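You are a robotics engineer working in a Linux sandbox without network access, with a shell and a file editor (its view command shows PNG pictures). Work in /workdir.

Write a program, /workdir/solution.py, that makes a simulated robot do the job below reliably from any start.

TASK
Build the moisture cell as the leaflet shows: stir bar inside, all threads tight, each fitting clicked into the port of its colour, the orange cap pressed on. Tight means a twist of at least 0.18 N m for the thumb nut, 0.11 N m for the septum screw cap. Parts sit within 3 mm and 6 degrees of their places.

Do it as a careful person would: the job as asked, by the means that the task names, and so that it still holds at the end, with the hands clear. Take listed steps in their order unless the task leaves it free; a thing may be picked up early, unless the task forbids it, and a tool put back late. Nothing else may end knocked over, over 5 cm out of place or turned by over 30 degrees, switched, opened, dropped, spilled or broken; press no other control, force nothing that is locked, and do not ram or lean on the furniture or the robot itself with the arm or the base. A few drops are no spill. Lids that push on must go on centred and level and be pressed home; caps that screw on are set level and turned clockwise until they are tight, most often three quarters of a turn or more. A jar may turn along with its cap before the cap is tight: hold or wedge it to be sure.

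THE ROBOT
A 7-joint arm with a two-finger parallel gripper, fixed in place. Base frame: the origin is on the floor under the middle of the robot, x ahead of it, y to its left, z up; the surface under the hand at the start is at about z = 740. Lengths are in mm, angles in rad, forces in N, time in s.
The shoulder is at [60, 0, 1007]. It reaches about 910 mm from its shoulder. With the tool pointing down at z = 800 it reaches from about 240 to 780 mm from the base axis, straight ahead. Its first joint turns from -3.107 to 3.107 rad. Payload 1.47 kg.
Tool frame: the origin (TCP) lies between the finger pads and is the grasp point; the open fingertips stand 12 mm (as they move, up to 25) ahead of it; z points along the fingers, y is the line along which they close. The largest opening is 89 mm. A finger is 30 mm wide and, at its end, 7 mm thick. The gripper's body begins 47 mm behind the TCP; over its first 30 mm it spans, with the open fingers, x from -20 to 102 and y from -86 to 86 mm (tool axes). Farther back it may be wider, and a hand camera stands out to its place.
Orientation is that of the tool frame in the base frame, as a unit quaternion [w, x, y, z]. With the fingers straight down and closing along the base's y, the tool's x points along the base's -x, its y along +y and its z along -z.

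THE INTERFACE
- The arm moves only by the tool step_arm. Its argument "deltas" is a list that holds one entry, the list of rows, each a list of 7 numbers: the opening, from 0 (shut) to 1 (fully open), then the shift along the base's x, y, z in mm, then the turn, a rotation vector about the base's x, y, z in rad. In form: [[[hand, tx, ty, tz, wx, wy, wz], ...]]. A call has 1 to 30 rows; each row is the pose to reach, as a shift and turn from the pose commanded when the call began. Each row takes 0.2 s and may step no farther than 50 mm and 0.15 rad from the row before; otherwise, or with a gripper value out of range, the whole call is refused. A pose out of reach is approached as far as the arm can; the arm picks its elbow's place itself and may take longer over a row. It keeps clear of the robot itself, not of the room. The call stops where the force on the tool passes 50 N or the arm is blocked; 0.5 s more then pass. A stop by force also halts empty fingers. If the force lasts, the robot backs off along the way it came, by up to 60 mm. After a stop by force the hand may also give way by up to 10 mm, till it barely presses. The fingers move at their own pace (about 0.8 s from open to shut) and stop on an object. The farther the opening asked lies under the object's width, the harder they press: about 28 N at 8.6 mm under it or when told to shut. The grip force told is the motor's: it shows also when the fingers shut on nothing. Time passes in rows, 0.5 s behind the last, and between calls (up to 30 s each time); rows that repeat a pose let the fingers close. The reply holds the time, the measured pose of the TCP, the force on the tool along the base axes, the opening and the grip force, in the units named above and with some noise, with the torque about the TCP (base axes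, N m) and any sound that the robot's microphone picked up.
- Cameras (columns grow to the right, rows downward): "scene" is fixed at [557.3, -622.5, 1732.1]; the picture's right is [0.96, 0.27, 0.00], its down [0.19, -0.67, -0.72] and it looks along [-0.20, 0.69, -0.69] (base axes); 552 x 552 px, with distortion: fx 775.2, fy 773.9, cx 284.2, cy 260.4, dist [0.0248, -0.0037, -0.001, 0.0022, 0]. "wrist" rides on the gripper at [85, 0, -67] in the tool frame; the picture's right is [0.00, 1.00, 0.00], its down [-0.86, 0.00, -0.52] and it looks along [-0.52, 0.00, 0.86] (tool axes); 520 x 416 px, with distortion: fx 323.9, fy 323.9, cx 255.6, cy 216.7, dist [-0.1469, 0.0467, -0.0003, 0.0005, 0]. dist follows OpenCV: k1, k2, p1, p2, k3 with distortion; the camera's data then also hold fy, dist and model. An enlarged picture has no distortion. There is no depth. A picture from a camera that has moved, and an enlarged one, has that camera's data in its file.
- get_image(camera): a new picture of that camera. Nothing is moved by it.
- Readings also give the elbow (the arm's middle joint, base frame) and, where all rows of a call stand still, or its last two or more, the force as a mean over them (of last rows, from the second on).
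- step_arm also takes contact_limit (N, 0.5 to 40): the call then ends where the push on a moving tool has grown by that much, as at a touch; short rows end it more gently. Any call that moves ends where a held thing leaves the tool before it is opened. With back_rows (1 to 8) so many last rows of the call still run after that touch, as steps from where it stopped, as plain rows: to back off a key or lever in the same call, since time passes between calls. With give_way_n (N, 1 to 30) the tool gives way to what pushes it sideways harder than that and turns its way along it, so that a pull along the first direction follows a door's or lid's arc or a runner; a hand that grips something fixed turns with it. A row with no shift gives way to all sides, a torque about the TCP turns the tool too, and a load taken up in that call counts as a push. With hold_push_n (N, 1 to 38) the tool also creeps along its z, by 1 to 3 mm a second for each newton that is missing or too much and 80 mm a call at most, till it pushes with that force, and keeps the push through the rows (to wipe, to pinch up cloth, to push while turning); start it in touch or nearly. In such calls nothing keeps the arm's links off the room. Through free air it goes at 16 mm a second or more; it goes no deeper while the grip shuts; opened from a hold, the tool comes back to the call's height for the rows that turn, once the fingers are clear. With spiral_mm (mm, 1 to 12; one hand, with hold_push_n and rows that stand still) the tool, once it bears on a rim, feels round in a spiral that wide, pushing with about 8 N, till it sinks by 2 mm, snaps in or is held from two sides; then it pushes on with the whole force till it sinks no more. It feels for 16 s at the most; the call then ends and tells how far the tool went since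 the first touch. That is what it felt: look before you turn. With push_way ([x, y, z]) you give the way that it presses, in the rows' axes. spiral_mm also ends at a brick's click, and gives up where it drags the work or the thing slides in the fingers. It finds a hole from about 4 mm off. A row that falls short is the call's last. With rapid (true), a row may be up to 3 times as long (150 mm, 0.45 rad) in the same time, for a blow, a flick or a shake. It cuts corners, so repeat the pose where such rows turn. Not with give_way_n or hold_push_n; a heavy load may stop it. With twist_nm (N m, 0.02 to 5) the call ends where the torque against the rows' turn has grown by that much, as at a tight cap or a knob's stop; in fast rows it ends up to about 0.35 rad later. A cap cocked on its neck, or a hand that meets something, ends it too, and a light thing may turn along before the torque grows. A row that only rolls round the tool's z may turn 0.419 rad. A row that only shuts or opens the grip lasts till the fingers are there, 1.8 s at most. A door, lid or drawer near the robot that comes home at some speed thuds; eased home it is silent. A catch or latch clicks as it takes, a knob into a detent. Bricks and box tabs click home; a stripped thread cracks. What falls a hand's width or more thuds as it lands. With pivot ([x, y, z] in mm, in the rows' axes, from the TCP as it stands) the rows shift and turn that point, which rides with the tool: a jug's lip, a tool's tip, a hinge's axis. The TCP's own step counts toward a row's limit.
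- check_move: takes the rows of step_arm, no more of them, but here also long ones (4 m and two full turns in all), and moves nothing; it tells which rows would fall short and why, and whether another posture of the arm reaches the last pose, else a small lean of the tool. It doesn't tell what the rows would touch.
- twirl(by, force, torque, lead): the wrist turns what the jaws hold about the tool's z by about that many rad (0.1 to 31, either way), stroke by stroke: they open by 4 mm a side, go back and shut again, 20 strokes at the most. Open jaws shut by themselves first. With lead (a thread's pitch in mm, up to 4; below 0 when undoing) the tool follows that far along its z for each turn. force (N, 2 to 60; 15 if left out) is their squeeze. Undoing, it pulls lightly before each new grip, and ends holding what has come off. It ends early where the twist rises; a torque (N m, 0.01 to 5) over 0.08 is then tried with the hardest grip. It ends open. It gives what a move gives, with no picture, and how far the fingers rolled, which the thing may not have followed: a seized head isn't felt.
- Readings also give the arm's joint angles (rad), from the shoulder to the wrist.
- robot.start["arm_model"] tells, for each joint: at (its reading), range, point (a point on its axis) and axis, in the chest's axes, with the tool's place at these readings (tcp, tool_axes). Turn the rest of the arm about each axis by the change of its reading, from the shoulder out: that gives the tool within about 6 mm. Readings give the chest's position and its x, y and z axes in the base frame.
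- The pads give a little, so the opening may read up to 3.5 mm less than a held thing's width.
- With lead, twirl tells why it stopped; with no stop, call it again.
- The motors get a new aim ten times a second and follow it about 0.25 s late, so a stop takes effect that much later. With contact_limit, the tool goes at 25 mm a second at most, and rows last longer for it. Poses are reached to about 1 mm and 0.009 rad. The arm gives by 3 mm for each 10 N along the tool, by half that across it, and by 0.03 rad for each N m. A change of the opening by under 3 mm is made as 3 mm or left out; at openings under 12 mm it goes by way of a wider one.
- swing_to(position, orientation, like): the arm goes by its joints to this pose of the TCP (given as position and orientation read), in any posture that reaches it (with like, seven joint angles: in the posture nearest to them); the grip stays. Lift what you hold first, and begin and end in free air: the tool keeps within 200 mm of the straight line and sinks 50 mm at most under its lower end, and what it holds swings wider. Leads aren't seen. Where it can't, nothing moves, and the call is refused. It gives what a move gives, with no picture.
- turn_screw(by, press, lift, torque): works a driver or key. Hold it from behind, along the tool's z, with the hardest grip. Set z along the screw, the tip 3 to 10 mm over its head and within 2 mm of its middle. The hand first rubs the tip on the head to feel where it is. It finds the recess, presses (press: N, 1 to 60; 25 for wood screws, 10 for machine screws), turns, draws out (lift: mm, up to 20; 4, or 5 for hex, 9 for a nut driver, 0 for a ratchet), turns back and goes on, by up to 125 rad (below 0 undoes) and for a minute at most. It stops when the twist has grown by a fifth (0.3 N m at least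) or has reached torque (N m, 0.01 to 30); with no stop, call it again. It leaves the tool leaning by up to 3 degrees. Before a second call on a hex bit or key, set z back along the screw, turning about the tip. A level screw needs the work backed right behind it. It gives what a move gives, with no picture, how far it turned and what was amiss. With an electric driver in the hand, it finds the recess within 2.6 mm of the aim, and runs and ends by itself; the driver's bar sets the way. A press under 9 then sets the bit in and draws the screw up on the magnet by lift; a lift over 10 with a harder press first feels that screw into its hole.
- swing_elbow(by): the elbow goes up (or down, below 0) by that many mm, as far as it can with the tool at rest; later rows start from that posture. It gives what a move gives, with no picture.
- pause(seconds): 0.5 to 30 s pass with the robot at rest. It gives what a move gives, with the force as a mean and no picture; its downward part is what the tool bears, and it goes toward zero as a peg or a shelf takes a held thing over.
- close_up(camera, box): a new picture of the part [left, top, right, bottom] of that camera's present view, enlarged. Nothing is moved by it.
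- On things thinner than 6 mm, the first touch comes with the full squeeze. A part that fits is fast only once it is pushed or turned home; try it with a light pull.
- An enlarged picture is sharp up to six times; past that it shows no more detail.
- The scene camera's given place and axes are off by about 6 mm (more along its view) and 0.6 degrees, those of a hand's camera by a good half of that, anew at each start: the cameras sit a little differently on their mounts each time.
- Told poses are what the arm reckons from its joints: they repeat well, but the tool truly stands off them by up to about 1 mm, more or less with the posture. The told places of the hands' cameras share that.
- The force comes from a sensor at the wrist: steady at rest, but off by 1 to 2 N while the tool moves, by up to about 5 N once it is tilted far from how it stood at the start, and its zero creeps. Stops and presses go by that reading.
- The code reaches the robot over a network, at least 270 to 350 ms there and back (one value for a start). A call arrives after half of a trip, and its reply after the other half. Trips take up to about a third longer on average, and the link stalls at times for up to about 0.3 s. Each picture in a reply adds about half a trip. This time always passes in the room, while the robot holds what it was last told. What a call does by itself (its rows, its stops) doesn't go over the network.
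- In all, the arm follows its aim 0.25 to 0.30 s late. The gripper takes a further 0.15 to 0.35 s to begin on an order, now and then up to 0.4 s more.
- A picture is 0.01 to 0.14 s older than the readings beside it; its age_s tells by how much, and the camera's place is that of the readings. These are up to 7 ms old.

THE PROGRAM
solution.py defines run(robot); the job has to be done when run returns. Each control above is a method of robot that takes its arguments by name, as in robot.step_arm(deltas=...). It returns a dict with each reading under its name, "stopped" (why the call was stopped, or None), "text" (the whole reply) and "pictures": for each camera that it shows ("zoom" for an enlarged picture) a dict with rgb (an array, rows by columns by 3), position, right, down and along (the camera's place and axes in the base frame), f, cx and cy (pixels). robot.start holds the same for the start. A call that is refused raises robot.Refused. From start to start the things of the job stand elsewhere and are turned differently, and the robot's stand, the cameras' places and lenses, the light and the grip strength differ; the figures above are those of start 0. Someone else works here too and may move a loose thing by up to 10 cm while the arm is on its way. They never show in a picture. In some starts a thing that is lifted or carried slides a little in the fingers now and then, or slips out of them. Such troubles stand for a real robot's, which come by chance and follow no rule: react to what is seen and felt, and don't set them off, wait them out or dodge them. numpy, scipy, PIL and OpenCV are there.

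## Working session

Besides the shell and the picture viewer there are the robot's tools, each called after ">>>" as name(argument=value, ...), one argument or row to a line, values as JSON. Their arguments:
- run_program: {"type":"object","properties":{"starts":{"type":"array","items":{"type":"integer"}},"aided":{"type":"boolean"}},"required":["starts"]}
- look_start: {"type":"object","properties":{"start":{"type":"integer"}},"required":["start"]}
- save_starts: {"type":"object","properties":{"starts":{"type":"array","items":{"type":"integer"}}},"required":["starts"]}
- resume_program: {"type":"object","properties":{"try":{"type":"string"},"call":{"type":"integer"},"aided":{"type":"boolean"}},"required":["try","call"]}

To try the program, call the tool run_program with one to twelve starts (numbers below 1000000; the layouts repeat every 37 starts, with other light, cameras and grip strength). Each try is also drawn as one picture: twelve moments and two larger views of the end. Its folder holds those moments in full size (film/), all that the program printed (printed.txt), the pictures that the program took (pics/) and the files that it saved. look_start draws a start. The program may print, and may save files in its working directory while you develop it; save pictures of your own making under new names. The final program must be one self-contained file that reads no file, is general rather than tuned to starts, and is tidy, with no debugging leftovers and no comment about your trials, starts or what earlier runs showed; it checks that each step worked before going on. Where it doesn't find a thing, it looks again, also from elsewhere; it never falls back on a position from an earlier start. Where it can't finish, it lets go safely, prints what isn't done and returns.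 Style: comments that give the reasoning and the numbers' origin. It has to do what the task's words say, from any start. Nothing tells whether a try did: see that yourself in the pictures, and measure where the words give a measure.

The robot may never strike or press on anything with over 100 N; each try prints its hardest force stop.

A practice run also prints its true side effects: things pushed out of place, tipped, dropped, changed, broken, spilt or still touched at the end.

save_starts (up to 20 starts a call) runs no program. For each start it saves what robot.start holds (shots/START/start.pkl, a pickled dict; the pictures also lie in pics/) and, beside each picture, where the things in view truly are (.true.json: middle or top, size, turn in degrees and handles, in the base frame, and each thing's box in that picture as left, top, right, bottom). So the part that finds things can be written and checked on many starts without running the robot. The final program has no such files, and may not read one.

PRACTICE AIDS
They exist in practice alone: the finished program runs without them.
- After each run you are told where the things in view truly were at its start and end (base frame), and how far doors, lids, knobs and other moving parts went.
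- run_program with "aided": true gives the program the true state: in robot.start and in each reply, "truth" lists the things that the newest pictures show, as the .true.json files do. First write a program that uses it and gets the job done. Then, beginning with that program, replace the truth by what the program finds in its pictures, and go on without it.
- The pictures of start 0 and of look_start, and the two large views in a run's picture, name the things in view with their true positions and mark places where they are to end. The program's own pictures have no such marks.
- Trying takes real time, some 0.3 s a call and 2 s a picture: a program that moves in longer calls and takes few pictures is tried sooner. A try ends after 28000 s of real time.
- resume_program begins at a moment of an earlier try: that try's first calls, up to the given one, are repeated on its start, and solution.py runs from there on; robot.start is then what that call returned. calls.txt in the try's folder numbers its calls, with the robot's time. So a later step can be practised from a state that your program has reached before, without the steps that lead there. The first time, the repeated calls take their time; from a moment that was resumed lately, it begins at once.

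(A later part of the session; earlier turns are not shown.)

```bash
cd /workdir; cat src/10_geometry.py src/20_vision.py
```

```text
import contextlib
import functools
import itertools
import math

import cv2
import numpy as np
from scipy import ndimage
from scipy.spatial.transform import Rotation

EX, EY, UP = np.eye(3)


# ---------------------------------------------------------------- geometry

def unit(v):
    v = np.asarray(v, float)
    return v / np.maximum(np.linalg.norm(v, axis=-1, keepdims=True), 1e-12)


def norm(v):
    return float(np.linalg.norm(v))


def wrap(angle):
    return (angle + math.pi) % (2 * math.pi) - math.pi


def turn(rotvec):
    return cv2.Rodrigues(np.asarray(rotvec, float))[0]


def rotvec_of(R):
    return Rotation.from_matrix(R).as_rotvec()


def heading(angle):
    return np.array([math.cos(angle), math.sin(angle), 0.0])


def bearing(v):
    return math.atan2(v[1], v[0])


def angle_between(a, b):
    return math.atan2(norm(np.cross(a, b)), float(np.dot(a, b)))


def shortest_turn(a, b):
    """The smallest rotation that takes direction a to direction b."""
    return turn(unit(np.cross(a, b)) * angle_between(a, b))


class Pose:
    """A rigid placement: R holds the frame's axes as columns, p is its origin."""

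    def __init__(self, p=(0, 0, 0), R=None):
        self.p = np.array(p, float)
        self.R = np.eye(3) if R is None else np.array(R, float)

    def __call__(self, points):
        return np.asarray(points, float) @ self.R.T + self.p

    def __mul__(self, other):
        return Pose(self(other.p), self.R @ other.R)

    def local(self, points):
        return (np.asarray(points, float) - self.p) @ self.R

    def inverse(self):
        return Pose(-self.p @ self.R, self.R.T)

    def shifted(self, shift):
        return Pose(self.p + shift, self.R)

    def turned(self, R, about):
        return Pose(about + R @ (self.p - about), R @ self.R)

    @property
    def axis(self):
        return self.R[:, 2]

    @property
    def yaw(self):
        return bearing(self.R[:, 0])


def upright(p, yaw=0.0):
    return Pose(p, turn(UP * yaw))


class Lathe:
    """A solid of revolution about its z: outer and inner outlines as (height, radius), rising.

    A clear one hides nothing; on a smooth one the bends of the outline don't show as rims."""

    def __init__(self, outer, inner=None, at=(0, 0, 0), clear=False, smooth=False):
        self.outer = np.array(outer, float)
        self.inner = None if inner is None else np.array(inner, float)
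        self.at = np.array(at, float)
        self.clear, self.smooth = clear, smooth
        self.low, self.high = self.outer[0, 0], self.outer[-1, 0]
        self.radius = self.outer[:, 1].max()

    def edges(self, eye, spacing):
        """Points and tangents of the rims and of the flanks that the eye sees edge-on."""
        eye = eye - self.at
        points, tangents = [], []
        for h, r in [*(self.outer[[0, -1]] if self.smooth else self.outer), *(() if self.inner is None else self.inner)]:
            n = int(np.clip(2 * math.pi * r / spacing, 12, 120))
            a = (np.arange(n) + 0.5) * 2 * math.pi / n
            points.append(np.column_stack([r * np.cos(a), r * np.sin(a), np.full(n, h)]))
            tangents.append(np.column_stack([-np.sin(a), np.cos(a), np.zeros(n)]))
        for (h0, r0), (h1, r1) in zip(self.outer, self.outer[1:]):
            if h1 - h0 < 2.5 and not self.smooth:
                continue
            cosine = (r0 + (r1 - r0) / (h1 - h0) * (eye[2] - h0)) / max(math.hypot(*eye[:2]), 1e-6)
            if abs(cosine) < 1:
                n = int(np.clip((h1 - h0) / spacing, 2, 40))
                for side in (-1, 1):
                    out = heading(bearing(eye) + side * math.acos(cosine))
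                    a, b = out * r0 + UP * h0, out * r1 + UP * h1
                    points.append(a + np.outer((np.arange(n) + 0.5) / n, b - a))
                    tangents.append(np.tile(unit(b - a), (n, 1)))
        return np.vstack(points) + self.at, np.vstack(tangents)

    def holds(self, points, margin):
        q = points - self.at
        h, r = q[..., 2], np.hypot(q[..., 0], q[..., 1])
        inside = (h > self.low + margin) & (h < self.high - margin)
        inside &= r < np.interp(h, *self.outer.T) - margin
        if self.inner is not None:
            inside &= r > np.interp(h, *self.inner.T, left=-1, right=-1) + margin
        return inside

    def distance(self, points):
        """Distance to the stack of cylinders that enclose the outer outline."""
        q = points - self.at
        h, r = q[..., 2], np.hypot(q[..., 0], q[..., 1])
        best = np.full(h.shape, np.inf)
        for (h0, r0), (h1, r1) in zip(self.outer, self.outer[1:]):
            if h1 > h0:
                a, b = r - max(r0, r1), np.maximum(h0 - h, h - h1)
                best = np.minimum(best, np.hypot(np.maximum(a, 0), np.maximum(b, 0))
                                  + np.minimum(np.maximum(a, b), 0))
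        return best

    def corners(self):
        r = self.radius
        return np.array(list(itertools.product((-r, r), (-r, r), (self.low, self.high)))) + self.at


class Block:
    """A box, given by its spans along x, y and z."""
    clear = False

    def __init__(self, x, y, z):
        self.spans = np.array([sorted(x), sorted(y), sorted(z)], float)
        self.middle = self.spans.mean(1)
        self.half = (self.spans[:, 1] - self.spans[:, 0]) / 2

    def edges(self, eye, spacing):
        points, tangents = [], []
        for k in range(3):
            i, j = (k + 1) % 3, (k + 2) % 3
            n = int(min(2 * self.half[k] / spacing, 40))
            for a, b in itertools.product(self.spans[i], self.spans[j]):
                line = np.zeros((n, 3))
                line[:, k] = self.spans[k, 0] + (np.arange(n) + 0.5) / max(n, 1) * 2 * self.half[k]
                line[:, i], line[:, j] = a, b
                points.append(line)
                tangents.append(np.tile(np.eye(3)[k], (n, 1)))
        return np.vstack(points), np.vstack(tangents)

    def holds(self, points, margin):
        return (np.abs(points - self.middle) < self.half - margin).all(-1)

    def distance(self, points):
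        d = np.abs(points - self.middle) - self.half
        return np.linalg.norm(np.maximum(d, 0), axis=-1) + np.minimum(d.max(-1), 0)

    def corners(self):
        return np.array(list(itertools.product(*self.spans)))


def hidden(points, eye, solids):
    """Which of the points an opaque solid hides from the eye (all in the solids' frame)."""
    rays = unit(eye - points)
    covered = np.zeros(len(points), bool)
    for solid in solids:
        if solid.clear:
            continue
        # Walk each ray only over the stretch where it crosses the solid's bounding box.
        corners = solid.corners()
        with np.errstate(divide='ignore', invalid='ignore'):
            a, b = (corners[0] - points) / rays, (corners[-1] - points) / rays
        enter = np.maximum(np.nanmax(np.minimum(a, b), axis=1), 0.3)
        leave = np.minimum(np.nanmin(np.maximum(a, b), axis=1), np.linalg.norm(eye - points, axis=1))
        k = np.flatnonzero((leave > enter) & ~covered)
        if len(k):
            share = np.linspace(0, 1, 40) ** 1.5
            steps = enter[k, None] + (leave - enter)[k, None] * share
            covered[k] = solid.holds(points[k, None] + steps[..., None] * rays[k, None], 0.05).any(1)
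    return covered


def outline(solids, pose, eye, spacing):
    """The edge points and tangents of a thing, in its own frame, that it doesn't hide itself."""
    own_eye = pose.local(eye)
    points, tangents = (np.vstack(column) for column in zip(*(solid.edges(own_eye, spacing) for solid in solids)))
    keep = ~hidden(points, own_eye, solids)
    return points[keep], tangents[keep]


# ---------------------------------------------------------------- pictures and model fitting

# Hue (degrees), saturation and brightness of the kit's colours, with the bench taken as neutral and 1.
ANY = (-999, 999)
SHADES = {'red': ((-12, 12), (0.4, 1), (0.4, 9)), 'brick': ((0, 18), (0.4, 1), (0.4, 9)),
          'orange': ((13, 34), (0.5, 1), (0.5, 9)), 'tan': ((22, 44), (0.18, 0.72), (0.45, 9)),
          'yellow': ((42, 62), (0.55, 1), (0.5, 9)), 'green': ((110, 155), (0.35, 1), (0.25, 9)),
          'blue': ((205, 245), (0.4, 1), (0.25, 9)), 'black': (ANY, (0, 0.4), (0, 0.78)),
          'grey': (ANY, (0, 0.16), (0.45, 1.7)), 'light': (ANY, (0, 0.16), (0.9, 9)),
          'pale': (ANY, (0, 0.16), (1.15, 9)), 'white': (ANY, (0, 0.16), (1.3, 9)),
          'dim': (ANY, (0, 0.3), (0.3, 1.15)), 'dark': (ANY, (0, 0.4), (0, 0.9))}


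class View:
    """One picture with its camera, as told and as corrected."""

    def __init__(self, picture):
        self.rgb = np.asarray(picture['rgb'], np.float32)
        self.size = np.array(self.rgb.shape[1::-1])
        self.focal = np.array([picture['f'], picture.get('fy', picture['f'])])
        self.centre = np.array([picture['cx'], picture['cy']])
        self.lens = np.array(picture.get('dist', np.zeros(5)), float)
        axes = np.column_stack([picture['right'], picture['down'], picture['along']])
        self.told = Pose(picture['position'], Rotation.from_matrix(axes).as_matrix())
        self.camera = self.told
        self.tool = None
        self.fingers = []  # the robot's own fingers and
        self.screens = []  # whatever else may stand in the way, each as (solids, pose)
        self.bench_colour = np.median(self.rgb.reshape(-1, 3), axis=0)
        self.maps = {}

    @property
    def eye(self):
        return self.camera.p

    def project(self, points, camera=None):
        q = (camera or self.camera).local(points)
        depth = np.maximum(q[..., 2], 1e-3)
        x, y = np.clip(q[..., 0] / depth, -1.6, 1.6), np.clip(q[..., 1] / depth, -1.6, 1.6)
        k1, k2, p1, p2, k3 = self.lens
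        r2 = x * x + y * y
        radial = 1 + r2 * (k1 + r2 * (k2 + r2 * k3))
        bent = np.stack([x * radial + 2 * p1 * x * y + p2 * (r2 + 2 * x * x),
                         y * radial + p1 * (r2 + 2 * y * y) + 2 * p2 * x * y], -1)
        return bent * self.focal + self.centre

    def at_height(self, pixel, z):
        """Where the ray through a pixel meets the level z."""
        K = np.array([[self.focal[0], 0, self.centre[0]], [0, self.focal[1], self.centre[1]], [0, 0, 1]])
        x, y = cv2.undistortPoints(np.array([[pixel]], float), K, self.lens)[0, 0]
        ray = self.camera.R @ [x, y, 1]
        return self.eye + ray * (z - self.eye[2]) / ray[2]

    def scale(self, point):
        """Pixels per mm at a point."""
        return self.focal[0] / max(self.camera.local(point)[2], 1.0)

    def shows(self, pixels, border=2):
        return ((pixels >= border) & (pixels < self.size - 1 - border)).all(-1)

    def sees(self, points, border=2):
        """Which points are in the picture with nothing in their way."""
        seen = self.shows(self.project(points), border)
        for solids, pose in self.fingers + self.screens:
            if seen.any():
                seen[seen] = ~hidden(pose.local(points[seen]), pose.local(self.eye), solids)
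        return seen

    def covered(self, things, margin=0.0):
        """A mask of the pixels that things, as (solids, pose), take up with a margin in mm."""
        mask = np.zeros(self.rgb.shape[:2], np.uint8)
        for solids, pose in things:
            for solid in solids:
                points = pose(solid.edges(pose.local(self.eye), 8)[0])
                points = points[self.camera.local(points)[:, 2] > 15]
                if len(points) > 2:
                    rim = cv2.convexHull(np.round(self.project(points)).astype(np.int32))
                    cv2.fillConvexPoly(mask, rim, 1)
                    cv2.polylines(mask, [rim], True, 1, 1 + min(60, round(2 * margin * self.scale(points.mean(0)))))
        return mask > 0

    def balance(self, things):
        """Finds the bench's colour over the picture: a smooth surface through the pixels between things."""
        free = ~self.covered(self.fingers + things, 4)[::6, ::6]
        if free.mean() < 0.05:
            return
        v, u = np.mgrid[-1:1:self.size[1] * 1j, -1:1:self.size[0] * 1j]
        terms = np.stack([np.ones_like(u), u, v, u * u, u * v, v * v], -1)
        known, seen = terms[::6, ::6][free], np.log(cv2.blur(self.rgb, (5, 5))[::6, ::6][free] + 1)
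        miss = seen - np.median(seen, axis=0)
        for tolerance in (0.2, 0.12, 0.08):
            weighted = known.T / (1 + (miss ** 2).mean(1) / tolerance ** 2) ** 2
            surface = np.linalg.solve(weighted @ known + np.diag([0, 1, 1, 3, 3, 3]), weighted @ seen)
            miss = seen - known @ surface
        self.bench_colour = np.exp(terms @ surface)
        self.maps.clear()

    def shrunk(self, image, shrink):
        return cv2.resize(image, None, fx=1 / shrink, fy=1 / shrink, interpolation=cv2.INTER_AREA)

    def hsv(self, shrink):
        if ('hsv', shrink) not in self.maps:
            ratio = self.shrunk((self.rgb / self.bench_colour).astype(np.float32), shrink)
            hsv = cv2.cvtColor(cv2.GaussianBlur(ratio, (0, 0), 0.6), cv2.COLOR_RGB2HSV)
            hsv[..., 0] -= 360 * (hsv[..., 0] > 300)
            self.maps['hsv', shrink] = hsv
        return self.maps['hsv', shrink]

    def shade(self, colour, shrink=1):
        """How well (0 to 1) each pixel has a colour."""
        if (colour, shrink) not in self.maps:
            (low, high), hsv = np.transpose(SHADES[colour]), self.hsv(shrink)
            outside = np.maximum(low - hsv, hsv - high) / [6, 0.12, 0.2]
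            self.maps[colour, shrink] = np.clip(1 - outside, 0, 1).prod(-1).astype(np.float32)
        return self.maps[colour, shrink]

    def slopes(self, shrink):
        """For eight directions, how clearly (0 to 1) an edge with that normal passes each pixel."""
        if shrink not in self.maps:
            smooth = cv2.GaussianBlur(toned(self.shrunk(self.rgb, shrink)), (0, 0), 0.9)
            gx, gy = (cv2.Sobel(smooth, cv2.CV_32F, dx, 1 - dx) / 3 for dx in (1, 0))
            raw = [np.sqrt(((gx * math.cos(a) + gy * math.sin(a)) ** 2).mean(-1))
                   for a in np.arange(8) * math.pi / 8]
            # Taking off the crosswise slope discounts print, grain and edges that run another way.
            clean = [np.maximum(raw[k] - raw[(k + 4) % 8] - 1, 0) for k in range(8)]
            self.maps[shrink] = np.array([m / (m + 9) for m in clean], np.float32)
        return self.maps[shrink]

    def sample(self, pixels):
        return cv2.remap(self.rgb, pixels.astype(np.float32), None, cv2.INTER_LINEAR, borderMode=cv2.BORDER_REPLICATE)

    def normals(self, points, tangents):
        """Pixels of edge points and the unit normals of the edges there."""
        pixels = self.project(points)
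        along = unit(self.project(points + 0.1 * tangents) - pixels)
        return pixels, np.column_stack([-along[:, 1], along[:, 0]])


def toned(rgb):
    """Square-root tone scale: edges between two dark faces count nearly as much as bright ones."""
    return np.sqrt(np.maximum(rgb, 0) + 12) * 22


def find_edges(view, pixels, normals, reach):
    """The strongest near colour step along each normal: its offset in pixels and its height."""
    steps = np.arange(-math.ceil(reach) - 4, math.ceil(reach) + 4.1, 0.5)
    along = normals[:, ::-1] * [1, -1]
    line = pixels[:, None] + steps[None, :, None] * normals[:, None]
    profile = toned(sum(view.sample(line + k * along[:, None]) for k in (-2, -1, 0, 1, 2)) / 5)
    slope = ndimage.gaussian_filter1d(profile, 2.0, axis=1, order=1, mode='nearest')
    strength = np.sqrt((slope ** 2).mean(-1)) * 6
    mid, before, after = strength[:, 1:-1], strength[:, :-2], strength[:, 2:]
    offsets = steps[1:-1]
    peak = (mid >= before) & (mid > after) & (np.abs(offsets) <= reach)
    best = np.argmax(peak * np.sqrt(mid) * np.exp(-(offsets / reach) ** 2), axis=1)
    k = np.arange(len(best))
    a, b, c = before[k, best], mid[k, best], after[k, best]
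    fine = np.clip(0.25 * (a - c) / np.minimum(a - 2 * b + c, -1e-6), -0.25, 0.25)
    return offsets[best] + fine, b * peak[k, best]


def match_edges(view, solids, pose, reach_mm):
    """Pairs the visible model edges with the picture's: own points, found pixels, normals, weights."""
    scale = view.scale(pose.p)
    points, tangents = outline(solids, pose, view.eye, max(0.9, 4 / scale))
    pixels, normals = view.normals(pose(points), tangents @ pose.R.T)
    keep = view.sees(pose(points), 4)
    points, pixels, normals = points[keep], pixels[keep], normals[keep]
    if not len(points):
        return points, pixels, normals, np.zeros(0)
    offsets, strength = find_edges(view, pixels, normals, max(reach_mm * scale, 1.8))
    # Grain gives steps of about 3 on this tone scale; true edges give 10 and more.
    return points, pixels + offsets[:, None] * normals, normals, np.clip((strength - 4) / 14, 0, 1)


def solve(misfit, x, weights, softness, stiffness):
    """Gauss-Newton with Cauchy weights; `stiffness` ties each unknown weakly to zero."""
    for _ in range(4):
        r = misfit(x)
        J = np.column_stack([(misfit(x + 1e-4 * e) - r) / 1e-4 for e in np.eye(len(x))])
        w = weights / (1 + (r / softness) ** 2)
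        A = J.T @ (J * w[:, None]) + np.diag(stiffness)
        x = x - np.linalg.solve(A, J.T @ (w * r) + stiffness * x)
    return x


def nudged(pose, freedom, x, about):
    """The pose after moving by x along the freedoms: rows of (shift in mm, turn in rad about `about`)."""
    move = x @ freedom
    return pose.turned(turn(move[3:]), about).shifted(move[:3])


def freedoms(shifts=(), turns=()):
    """Turns are scaled to 1/30 rad a unit, so that a unit moves a part's edge by about 1 mm."""
    return np.array([[*s, 0, 0, 0] for s in shifts] + [[0, 0, 0, *np.divide(t, 30)] for t in turns], float)


def middle_of(solids):
    corners = np.vstack([solid.corners() for solid in solids])
    return (corners.min(0) + corners.max(0)) / 2


def fit(views, solids, pose, freedom, reaches=(1.5, 0.8, 0.4, 0.3), stiffness=0.002):
    """Moves a model along its freedoms till its edges lie on those of the pictures.

    Gives the pose and the share of the model's edges that the pictures bear out."""
    start, about = pose, pose(middle_of(solids))
    x = np.zeros(len(freedom))
    stiffness = np.broadcast_to(stiffness, x.shape)
    for reach in reaches:
        pairs = [match_edges(view, solids, pose, reach) for view in views]
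        weights = np.concatenate([pair[3] for pair in pairs])
        if weights.sum() < 6:
            return start, 0.0
        scales = [view.scale(about) for view in views]

        def misfit(y):
            moved = nudged(start, freedom, y, about)
            return np.concatenate([((view.project(moved(points)) - found) * normals).sum(1) / scale
                                   for view, scale, (points, found, normals, _) in zip(views, scales, pairs)])

        pixel = np.concatenate([np.full(len(pair[3]), 1 / scale) for pair, scale in zip(pairs, scales)])
        x = solve(misfit, x, weights, np.maximum(reach / 3, 0.5 * pixel), stiffness)
        pose = nudged(start, freedom, x, about)
    close = np.abs(misfit(x)) < np.maximum(0.25, 0.9 * pixel)
    return pose, float((close * np.minimum(weights * 3, 1)).mean())


def sweep(view, solids, skin, pose, radius, grain):
    """Slides a model over a picture, up to `radius` mm either way in steps of about `grain`.

    Gives the best shift in pixels, its score (0 to 1) and the share of the model that is in sight. The
    score is the clearness of the edges under the outline, lessened where the skin's colours are wrong."""
    scale = view.scale(pose(middle_of(solids)))
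    shrink = max(1, int(scale * grain + 0.3))
    n = math.ceil(radius * scale / shrink)

    def mean_of(maps, pixels):
        total = np.zeros((2 * n + 1, 2 * n + 1), np.float32)
        for image, (u, v) in zip(maps, np.round((pixels + 0.5) / shrink - 0.5).astype(int).tolist()):
            left, top = max(u - n, 0), max(v - n, 0)
            patch = image[top:v + n + 1, left:u + n + 1]
            top, left = top - v + n, left - u + n
            total[top:top + patch.shape[0], left:left + patch.shape[1]] += patch
        return total / len(pixels)

    points, tangents = outline(solids, pose, view.eye, max(1.5, 2.5 * shrink / scale))
    seen = view.sees(pose(points))
    if seen.sum() < 8:
        return np.zeros(2), 0.0, 0.0
    share = seen.mean()
    pixels, normals = view.normals(pose(points[seen]), tangents[seen] @ pose.R.T)
    ways = np.round(np.arctan2(normals[:, 1], normals[:, 0]) * 8 / math.pi).astype(int) % 8
    score = mean_of([view.slopes(shrink)[way] for way in ways], pixels)
    if skin:
        colours, spots = skin
        seen = view.sees(pose(spots)) & ~hidden(spots, pose.local(view.eye), solids)
        if not seen.any():
            return np.zeros(2), 0.0, 0.0
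        score *= mean_of([view.shade(colour, shrink) for colour in colours[seen]], view.project(pose(spots[seen]))) ** 2
    v, u = np.unravel_index(np.argmax(score), score.shape)
    return np.array([u - n, v - n], float) * shrink, float(score[v, u]), share


def search(view, solids, skin, poses, radius, grain=0.5):
    """The best of some poses after sliding each on its level, and its score."""
    best, best_score = poses[0], 0.0
    for pose in poses:
        shift, score, share = sweep(view, solids, skin, pose, radius, grain)
        score *= min(1, share / 0.6)  # a thing that is mostly out of sight proves little
        if score > best_score:
            middle = pose(middle_of(solids))
            best = pose.shifted(view.at_height(view.project(middle) + shift, middle[2]) - middle)
            best_score = score
    return best, best_score


def evidence(views, solids, skin, pose, slack=1.5):
    """How well all views that have a thing in sight bear its pose out (0 to 1)."""
    scores, shares = np.transpose([sweep(view, solids, skin, pose, slack, slack / 2)[1:] for view in views])
    return float(scores @ shares ** 2 / max(shares @ shares, 0.4))
```

```bash
cd /workdir; cat src/30_kit.py src/40_arm.py
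```

```text
# ---------------------------------------------------------------- the kit
# Sizes are in mm, measured on the parts in calibrated close-ups. A part's z is its axis and
# its origin the middle of the end that is lowest in the finished cell.

class Kind:
    """A sort of thing.

    bands: its coloured faces, the most telling colour first.
    grip: width, lowest and highest point of the stretch that the pads may take.
    rests: the ways in which it is looked for on the bench.
    period: the turn about its axis after which it looks the same; 0 if it is round."""

    def __init__(self, name, solids, bands=(), grip=None, rests=('upright',), period=0.0):
        self.name, self.solids, self.grip, self.rests, self.period = name, solids, grip, rests, period
        self.skin = [np.concatenate(column) for column in zip(*bands)]
        corners = np.vstack([solid.corners() for solid in solids])
        self.hull = Block(*zip(corners.min(0), corners.max(0)))
        self.middle = self.hull.middle
        self.height = corners[:, 2].max()
        self.radius = np.abs(corners[:, :2]).max()


class Thing:
    """One object in the room; its pose is None while its place is unknown."""

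    def __init__(self, kind, pose=None):
        self.kind, self.pose = kind, pose
        self.fitted = False

    @property
    def middle(self):
        return self.pose(self.kind.middle)


def band(colour, first, last, at=(0, 0, 0)):
    """Spots of one colour on a round face that runs between two (height, radius)."""
    rings = np.linspace(first, last, 2 + int(math.dist(first, last) / 9))
    spots = np.array([heading(a) * r + UP * h + at for h, r in rings for a in np.arange(10) * math.pi / 5])
    return np.full(len(spots), colour), spots


def mark(h, r, x=0.0, y=0.0):
    """A circle that shows in pictures but hides nothing: the rim of a hole."""
    return Lathe([(h, r)], at=(x, y, 0), clear=True)


def stand(name, half_length, height, hole, hole_places):
    solids = [Block((-half_length, half_length), (-28, 28), (0, 3)),
              Block((-half_length, half_length), (-20, 20), (3, height))]
    bands = [band('pale', (height, 12), (height, 15), EX * x) for x in (18 - half_length, half_length - 18)]
    return Kind(name, solids + [mark(height, hole, x) for x in hole_places], bands, period=math.pi)


PLUG = [(0, 3.3), (2, 5), (9, 5), (11, 5), (16, 5)]
PLUG_LENGTH = 16.0


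def fitting(name, colour, tail=0.0, tail_radius=0.0, nub=False):
    """A ribbed head (16 across, 34 long) over a plug with a black ring, and a tail under that."""
    shape = PLUG + [(16, 8.05), (49, 8.05), (50, 7.1)] + ([(50, 4), (56, 4)] if nub else [])
    shape = ([(0, tail_radius), (tail, tail_radius)] if tail else []) + [(h + tail, r) for h, r in shape]
    bands = [band(colour, (tail + 19, 8.05), (tail + 47, 8.05)),
             band('light', (tail + 56, 2), (tail + 56, 1)) if nub else band(colour, (tail + 50, 5), (tail + 50, 2))]
    rests = ('racked', 'lying') if tail else ('lying', 'upright', 'inverted')
    return Kind(name, [Lathe(shape)], bands, (16.1, tail + 16, tail + 49), rests)


STUDS = [np.array([x, 20.0, 0.0]) for x in (-64, 64)]
BASE_TOP, STUD_SHOULDER, STUD_TOP = 35.0, 110.0, 129.2
BASE_MARKS = [Lathe([(BASE_TOP, 33.9), (45.5, 33.9)], [(BASE_TOP, 28.9), (43.5, 28.9), (45.5, 30.9)])] + [
    Lathe([(BASE_TOP, 5.95), (STUD_SHOULDER, 5.95), (STUD_SHOULDER, 2.95), (STUD_TOP - 1, 2.95), (STUD_TOP, 2)],
          at=stud) for stud in STUDS]
BASE = Kind('base', [Block((-85, 85), (-60, 60), (0, BASE_TOP - 0.5)), Block((-101, 101), (-10, 10), (0, 3))]
            + BASE_MARKS, [band('blue', (45, 31), (45, 32))], period=2 * math.pi)

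# The five ports stand on a circle of 28 mm, counter-clockwise from the side of the stud holes.
LID_TOP, PORT_TOP, NECK_TOP = 10.0, 18.0, 28.0
PORTS = {colour: heading(math.radians(90 + 72 * k)) * 28
         for k, colour in enumerate(('orange', 'black', 'green', 'yellow', 'blue'))}
LID = Kind('lid', [Block((-78, 78), (-50, 50), (0, LID_TOP)),
                   Lathe([(LID_TOP, 8), (NECK_TOP - 1, 8), (NECK_TOP, 7)], [(NECK_TOP - 1.2, 4.25), (NECK_TOP, 5.6)])]
           + [Lathe([(LID_TOP, 8.35), (PORT_TOP, 8.35)], [(PORT_TOP - 1.5, 5.05), (PORT_TOP, 6.65)], port)
              for port in PORTS.values()]
           + [mark(LID_TOP, 3.5, *stud[:2]) for stud in STUDS],
           [band(colour, (PORT_TOP, 7), (PORT_TOP, 7.2), PORTS[colour])
            for colour in ('green', 'yellow', 'blue', 'orange', 'black')],
           (16, PORT_TOP - 0.2, NECK_TOP - 1), period=2 * math.pi)

ANY_WAY = ('upright', 'inverted', 'lying')
# What shows through the glass is bent, so it counts as opaque; the rim at 49.7 is its blue line.
GLASS = Kind('glass cell', [Lathe([(0, 27), (16, 27), (34.2, 42), (49.7, 42), (72, 42)],
                                  [(6, 23.5), (17.8, 23.5), (34, 38.5), (72, 38.5)])], grip=(84, 42.8, 72))
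# Many a bright edge looks like the bar, so the darker ground on all its sides counts as well.
BAR_GROUND = np.array([(0, y, h) for y in (-9, 9) for h in np.linspace(-3, 28, 7)] + [(0, 0, -6), (0, 0, 31)] * 3)
BAR = Kind('stir bar', [Lathe([(0.1, 1), (1.2, 2.9), (4, 4), (21, 4), (23.8, 2.9), (24.9, 1)], smooth=True)],
           [band('white', (3.5, 4), (21.5, 4)), (np.full(len(BAR_GROUND), 'dim'), BAR_GROUND)], (8, 3, 22), ('lying',))
RING = Kind('seal ring', [Lathe([(0, 46.5), (12, 46.5)], [(0, 43), (9, 43), (9, 38), (12, 38)])],
            [band('brick', (12, 41), (12, 44))], (11.6, 4.8, 12))
NUT = Kind('thumb nut', [Lathe([(0, 7.75), (5, 7.75), (5, 13.05), (16, 13.05)], [(0, 3.3), (16, 3.3)])],
           [band('dark', (16, 10.5), (16, 6)), band('black', (7, 13.05), (14, 13.05)),
            band('dark', (5, 9), (5, 11))], (26.2, 6.8, 16), ANY_WAY)
SEPTUM = Kind('septum', [Lathe([(0, 3.5), (0.7, 4.2), (8, 4.2), (8, 7.5), (16, 7.5), (17, 6.5)])],
              [band('red', (10, 7.5), (15, 7.5)), band('red', (17, 5), (17, 2)), band('red', (2, 4.2), (7, 4.2))],
              (15, 8, 16), ANY_WAY)
SCREW_CAP = Kind('septum screw cap', [Lathe([(0, 12), (20.5, 12)], [(0, 8.5), (18, 8.5), (18, 4), (20.5, 4)])],
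                 [band('light', (20.5, 9.5), (20.5, 6.5)), band('grey', (3, 12), (18, 12)),
                  band('black', (20.5, 2), (20.5, 1))], (24.2, 3.8, 20.5), ANY_WAY)
TUBE = Kind('drying tube', [Lathe(PLUG + [(16, 10.5), (32, 10.5), (66, 10.35)])],
            [band('orange', (19, 10.5), (29, 10.5)), band('light', (36, 10.35), (62, 10.35))],
            (20.8, 16, 66), ('lying', 'upright', 'inverted'))
SIEVE = Kind('sieve cartridge', [Lathe([(0.8, 8), (5.8, 8), (51.8, 8), (56.8, 8)])],
             [band('tan', (9, 8), (49, 8)), band('tan', (56.8, 5.5), (56.8, 2))], (16, 1, 57), ('upright', 'lying'))
CAP = Kind('orange cap', [Lathe([(0, 13.5), (25, 13.5)])],
           [band('orange', (3, 13.5), (22, 13.5)), band('orange', (25, 11), (25, 3))], (27, 3.8, 25), ANY_WAY)
STOPPER = fitting('port stopper', 'yellow')
ELECTRODE = fitting('electrode', 'black', 36, 3, nub=True)
DRAIN = fitting('drain tube', 'green', 36, 2)
DOSER = fitting('dosing tip', 'blue', 36, 2)

# In the order in which they are looked for: what is found can't be mistaken for a later, plainer part.
PARTS = [LID, RING, DRAIN, DOSER, ELECTRODE, STOPPER, TUBE, CAP, SIEVE, SEPTUM, GLASS, NUT, NUT, SCREW_CAP, BAR]

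RACK_TOP = 64.0
STANDS = [stand('rack', 81, RACK_TOP, 8, ()), stand('stopper stand', 66, 28, 5.65, (-30, 30)),
          stand('septum stand', 56, 14, 4.8, (-25, 25)), stand('sieve stand', 28.5, 26, 8.75, (0,))]

# The leaflet is a board 420 wide whose top leans 145 back at a height of 265; its origin is the
# middle of its foot. As an obstacle it is a flight of steps that encloses the board and its prop.
LEAFLET_LEAN = Pose((0, 0, 0), turn(-EX * math.atan2(145, 265)))
LEAFLET_FACE = [Block((-210.5, 210.5), (0, 1), (0, 302))]
LEAFLET = Kind('leaflet', [Block((-212, 212), (h * 145 / 265 - 2, 192), (0, h + 19)) for h in range(0, 265, 19)])


# ---------------------------------------------------------------- the arm

FULL_OPEN = 89.0


class Trouble(Exception):
    """A step went wrong in a way that a fresh attempt may mend."""


def tips_ahead(width):
    """How far the fingertips stand ahead of the TCP: they swing on 55 mm links, from 12 to 25."""
    return math.sqrt(55 ** 2 - (width / 2 - 8.9) ** 2) - 30


def tool_down(p, yaw, pitch=0.0):
    """Fingers down, the camera's side towards `yaw`; a pitch swings the fingers towards that side."""
    return Pose(p, np.column_stack([heading(yaw), heading(yaw - math.pi / 2), -UP]) @ turn(EY * pitch))


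def finger_solids(width):
    tip = tips_ahead(width)
    return [block for side in (-1, 1) for block in (
        Block((-16.5, 16.5), (side * width / 2, side * (width / 2 + 9)), (tip - 45, tip)),
        Block((-16.5, 16.5), (side * (width / 2 + 6), side * (width / 2 + 16)), (tip - 62, tip - 14)),
        Block((-14, 14), (side * (width / 2 + 6), side * (width / 2 + 40)), (tip - 72, tip - 48)))]


def lattice(x, y, z, spacing):
    """Points on the faces of a box."""
    axes = [np.linspace(a, b, max(2, math.ceil(abs(b - a) / spacing) + 1)) for a, b in (x, y, z)]
    points = np.array(list(itertools.product(*axes)))
    return points[((points == points[0]) | (points == points[-1])).any(1)]


# Body, camera, camera bracket and the box on the far side, in tool axes.
HAND_BODY = np.vstack([lattice((-21, 21), (-50, 50), (-85, -47), 13), lattice((-34, 34), (-50, 50), (-155, -95), 20),
                       lattice((68, 108), (-15, 15), (-100, -54), 13), lattice((35, 68), (-7, 7), (-140, -100), 14),
                       lattice((-64, -30), (-21, 21), (-137, -82), 14)])


@functools.cache
def hand_points(width):
    """Points on the hand at an opening (whole mm), each with the room that it needs round it."""
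    tip, points, room = tips_ahead(width), [], []
    for rise in (0, 3, 7, 12, 18, 25, 33, 42, 52, 61):
        # A finger is 7 mm thick at its end and thickens towards its joint; its corners are rounded.
        half = 12.5 if rise == 0 else 15.5
        ring = lattice((-half, half), (width / 2, width / 2 + 7 + 0.42 * rise), (0, 0), 4.5)[::2]
        ring = ring[(np.abs(ring[:, 0]) == half) | (ring[:, 1] == ring[0, 1]) | (ring[:, 1] == ring[-1, 1])
                    | (rise == 0)]
        points.append(ring + UP * (tip - rise))
        room.append(np.full(len(ring), 0.5 + 0.05 * rise))
    joint, elbow = np.array([0, width / 2 + 33, tip - 61]), np.array([0, 58 + 0.33 * width, -52 - 0.3 * width])
    link = np.array([joint + (elbow - joint) * t + EX * x for t in np.linspace(0, 1, 4) for x in (-8, 8)])
    finger = np.vstack(points + [link])
    room = np.concatenate(room + [np.full(len(link), 7.0)])
    return (np.vstack([finger, finger * [1, -1, 1], HAND_BODY]),
            np.concatenate([room, room, np.full(len(HAND_BODY), 7.0)]))


class Linkage:
    """The arm's joints as robot.start describes them; all methods take many postures at once."""

    def __init__(self, start):
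        model, chest = start['arm_model'], np.array(start['chest position'])
        self.at = np.array(model['at'])
        self.low, self.high = np.array(model['range']).T
        self.points, self.axes = np.array(model['point']) + chest, unit(model['axis'])
        self.tool = Pose(model['tcp'] + chest, Rotation.from_matrix(np.transpose(model['tool_axes'])).as_matrix())
        self.shoulder = self.points[1]
        # Past these bends the hand would come near the forearm.
        self.low[5], self.high[5] = max(self.low[5], -1.5), min(self.high[5], 2.3)
        self.shunned = []  # postures to which the robot has refused to swing

    def forward(self, q):
        """Tool axes and places, and the joints' points and axes."""
        R, p = np.tile(np.eye(3), (len(q), 1, 1)), np.zeros((len(q), 3))
        points, axes = [], []
        for k, (point, axis) in enumerate(zip(self.points, self.axes)):
            points.append(R @ point + p)
            axes.append(R @ axis)
            K, a = np.cross(np.eye(3), axis), (q[:, k] - self.at[k])[:, None, None]
            R = R @ (np.eye(3) + np.sin(a) * K + (1 - np.cos(a)) * (K @ K))
            p = points[-1] - R @ point
        return R @ self.tool.R, R @ self.tool.p + p, np.stack(points, 1), np.stack(axes, 1)

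    def inverse(self, poses, seed=None):
        """Elbow-up postures for tool poses, and how awkward each is (infinite if out of reach)."""
        want_R, want_p = np.array([pose.R for pose in poses]), np.array([pose.p for pose in poses])
        if seed is None:
            wrist = want_p - 240 * want_R[:, :, 2] - self.shoulder
            q = np.tile([0, 0, 0, 1.7, 0, 1.3, 0.0], (len(poses), 1))
            q[:, 0] = np.arctan2(wrist[:, 1], wrist[:, 0])
            # Roll the hand as it would be rolled after standing the wanted pose upright.
            level = [shortest_turn(pose.axis, -UP) @ pose.R[:, 0] for pose in poses]
            q[:, 6] = wrap(q[:, 0] - [bearing(x) for x in level])
            q[:, 5] -= 1.2 * (want_R[:, :2, 2] * unit(wrist[:, :2])).sum(1)
        else:
            q = np.tile(np.array(seed, float), (len(poses), 1))
        for k in range(45):
            q = np.clip(q, self.low + 0.06, self.high - 0.06)
            R, p, points, axes = self.forward(q)
            # Lengths count in units of 300 mm, to weigh about as much as angles.
            miss = np.hstack([(want_p - p) / 300, Rotation.from_matrix(want_R @ R.transpose(0, 2, 1)).as_rotvec()])
            J = np.concatenate([np.cross(axes, p[:, None] - points) / 300, axes], 2).transpose(0, 2, 1)
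            wish = (np.maximum(self.low + 0.35 - q, 0) - np.maximum(q - self.high + 0.35, 0)) * 0.8
            if seed is None:
                wish[:, 2] -= 0.25 * q[:, 2]
            wish *= k < 35
            grown = J @ J.transpose(0, 2, 1) + np.eye(6) * (0.02 if k < 12 else 0.001)
            step = wish + (J.transpose(0, 2, 1) @ np.linalg.solve(grown, miss[..., None] - J @ wish[..., None]))[..., 0]
            q = q + step * np.minimum(1, 0.4 / np.maximum(np.abs(step).max(1, keepdims=True), 1e-9))
        room = np.minimum(q - self.low, self.high - q).min(1)
        weakest = np.linalg.svd(J, compute_uv=False)[:, -1]
        # Awkward are joints near their ends, a stretched arm, and an elbow far back where no camera sees it.
        awkward = (8 * np.maximum(0.4 - room, 0) + 25 * np.maximum(0.22 - weakest, 0) + 0.3 * q[:, 2] ** 2
                   + 0.2 * q[:, 4] ** 2 + 6 * np.maximum(-0.55 - q[:, 1], 0))
        for posture in self.shunned:
            awkward += 6 * (np.abs(q - posture)[:, :6].max(1) < 0.25)
        return q, np.where((np.abs(miss).max(1) < 1e-3) & (room > 0.05) & (q[:, 3] > 0.6), awkward, np.inf)

    def pose(self, q):
        R, p, _, _ = self.forward(np.array([q]))
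        return Pose(p[0], R[0])

    def limbs(self, q):
        """Balls that enclose the wrist, the forearm and the elbow: centres and radii."""
        R, p, points, _ = (a[0] for a in self.forward(np.array([q])))
        wrist = [p - R[:, 2] * back for back in (170, 210, 250)]
        forearm = np.linspace(points[5], points[3], 8)
        return np.vstack([wrist, forearm]), np.array([52] * 3 + [62, 62] + [75] * 6)


class Arm:
    """The robot's controls in terms of poses."""

    def __init__(self, robot):
        self.robot, self.reading = robot, robot.start
        self.linkage = Linkage(robot.start)
        self.opening = min(FULL_OPEN, self.reading['width'] + 0.5)
        self.lens = View(robot.start['pictures']['wrist'])
        self.camera_in_tool = self.linkage.tool.inverse() * self.lens.told
        self.mount = Pose()
        self.heard = ''

    def call(self, control, **arguments):
        try:
            reply = getattr(self.robot, control)(**arguments)
        except self.robot.Refused as refusal:
            raise Trouble(f'{control} was refused: {refusal}') from refusal
        if 'position' in reply:
            self.reading = reply
        self.heard += ' '.join(line for line in reply['text'].splitlines() if line.startswith('sound'))
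        return reply

    @property
    def pose(self):
        w, x, y, z = self.reading['orientation']
        return Pose(self.reading['position'], Rotation.from_quat([x, y, z, w]).as_matrix())

    @property
    def posture(self):
        return np.array(self.reading['joint angles'])

    @property
    def width(self):
        return self.reading['width']

    @property
    def force(self):
        return np.array(self.reading.get('mean force', self.reading['wrist_force']))

    def rows(self, steps, **options):
        """Runs rows of (shift, turn) from the commanded pose; gives why it stopped, or None."""
        hand = self.opening / FULL_OPEN
        return self.call('step_arm', deltas=[[[hand, *map(float, step)] for step in steps]], **options)['stopped']

    def shift(self, shift, rotvec=(0, 0, 0), stride=30.0, **options):
        """A straight move by so much, `stride` mm a row."""
        move = np.concatenate([shift, rotvec])
        count = max(1, math.ceil(norm(shift) / stride), math.ceil(norm(rotvec) / 0.12))
        for first in range(0, count, 30):
            stopped = self.rows([move * (k + 1) / count for k in range(min(30, count - first))], **options)
            if stopped:
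                return stopped
        return None

    def move(self, pose, stride=30.0, **options):
        now = self.pose
        return self.shift(pose.p - now.p, rotvec_of(pose.R @ now.R.T), stride, **options)

    def settle(self, pose, point=(0, 0, 0), within=0.4):
        """Nudges the tool till a point that rides with it stands over its place.

        The joints stick by up to a millimetre, but the reading shows where they stopped."""
        for attempt in range(6):
            miss = pose(point) - self.pose(point)
            if norm(miss[:2]) < within + 0.05 * attempt and abs(miss[2]) < 0.8:
                break
            self.shift(miss * 0.8)

    def grip(self, opening):
        self.opening = float(np.clip(opening, 0, FULL_OPEN))
        self.rows(np.zeros((2, 6)))

    def swing(self, q):
        pose = self.linkage.pose(q)
        x, y, z, w = Rotation.from_matrix(pose.R).as_quat().tolist()
        try:
            return self.call('swing_to', position=pose.p.tolist(), orientation=[w, x, y, z], like=q.tolist())['stopped']
        except Trouble:
            self.linkage.shunned.append(q)
            raise

    def camera_at(self, tool):
        return tool * self.camera_in_tool * self.mount

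    def viewpoint(self, point, distance, yaw, pitch=0.0):
        """The tool pose that has a point on the camera's axis, at a distance."""
        camera = self.camera_at(tool_down((0, 0, 0), yaw, pitch))
        return tool_down(point - camera.axis * distance - camera.p, yaw, pitch)

    def look(self, points=None, border=0.0):
        """A picture of the hand camera, enlarged to frame some points with a border (mm) if given."""
        if points is None:
            picture = self.call('get_image', camera='wrist')['pictures']['wrist']
        else:
            camera, size = self.camera_at(self.pose), self.lens.size
            pixels = self.lens.project(np.atleast_2d(points), camera)
            pad = border * self.lens.focal[0] / max(camera.local(np.atleast_2d(points))[:, 2].mean(), 50)
            # Beyond six times an enlargement shows no more detail.
            half = size / 2 * np.clip(((np.ptp(pixels, axis=0) + 2 * pad) / size).max(), 1 / 6, 1)
            centre = np.clip((pixels.min(0) + pixels.max(0)) / 2, half, size - half)
            box = np.round([*(centre - half), *(centre + half)]).astype(int).tolist()
            picture = self.call('close_up', camera='wrist', box=box)['pictures']['zoom']
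        # The camera's told place and the tool's differ by a millimetre or so; all is reckoned from the tool's.
        view = View(picture)
        view.tool = Pose(self.pose.p, view.told.R @ self.camera_in_tool.R.T)
        view.told = view.tool * self.camera_in_tool
        view.camera = view.told * self.mount
        view.fingers = [(finger_solids(self.width), view.tool)]
        return view
```

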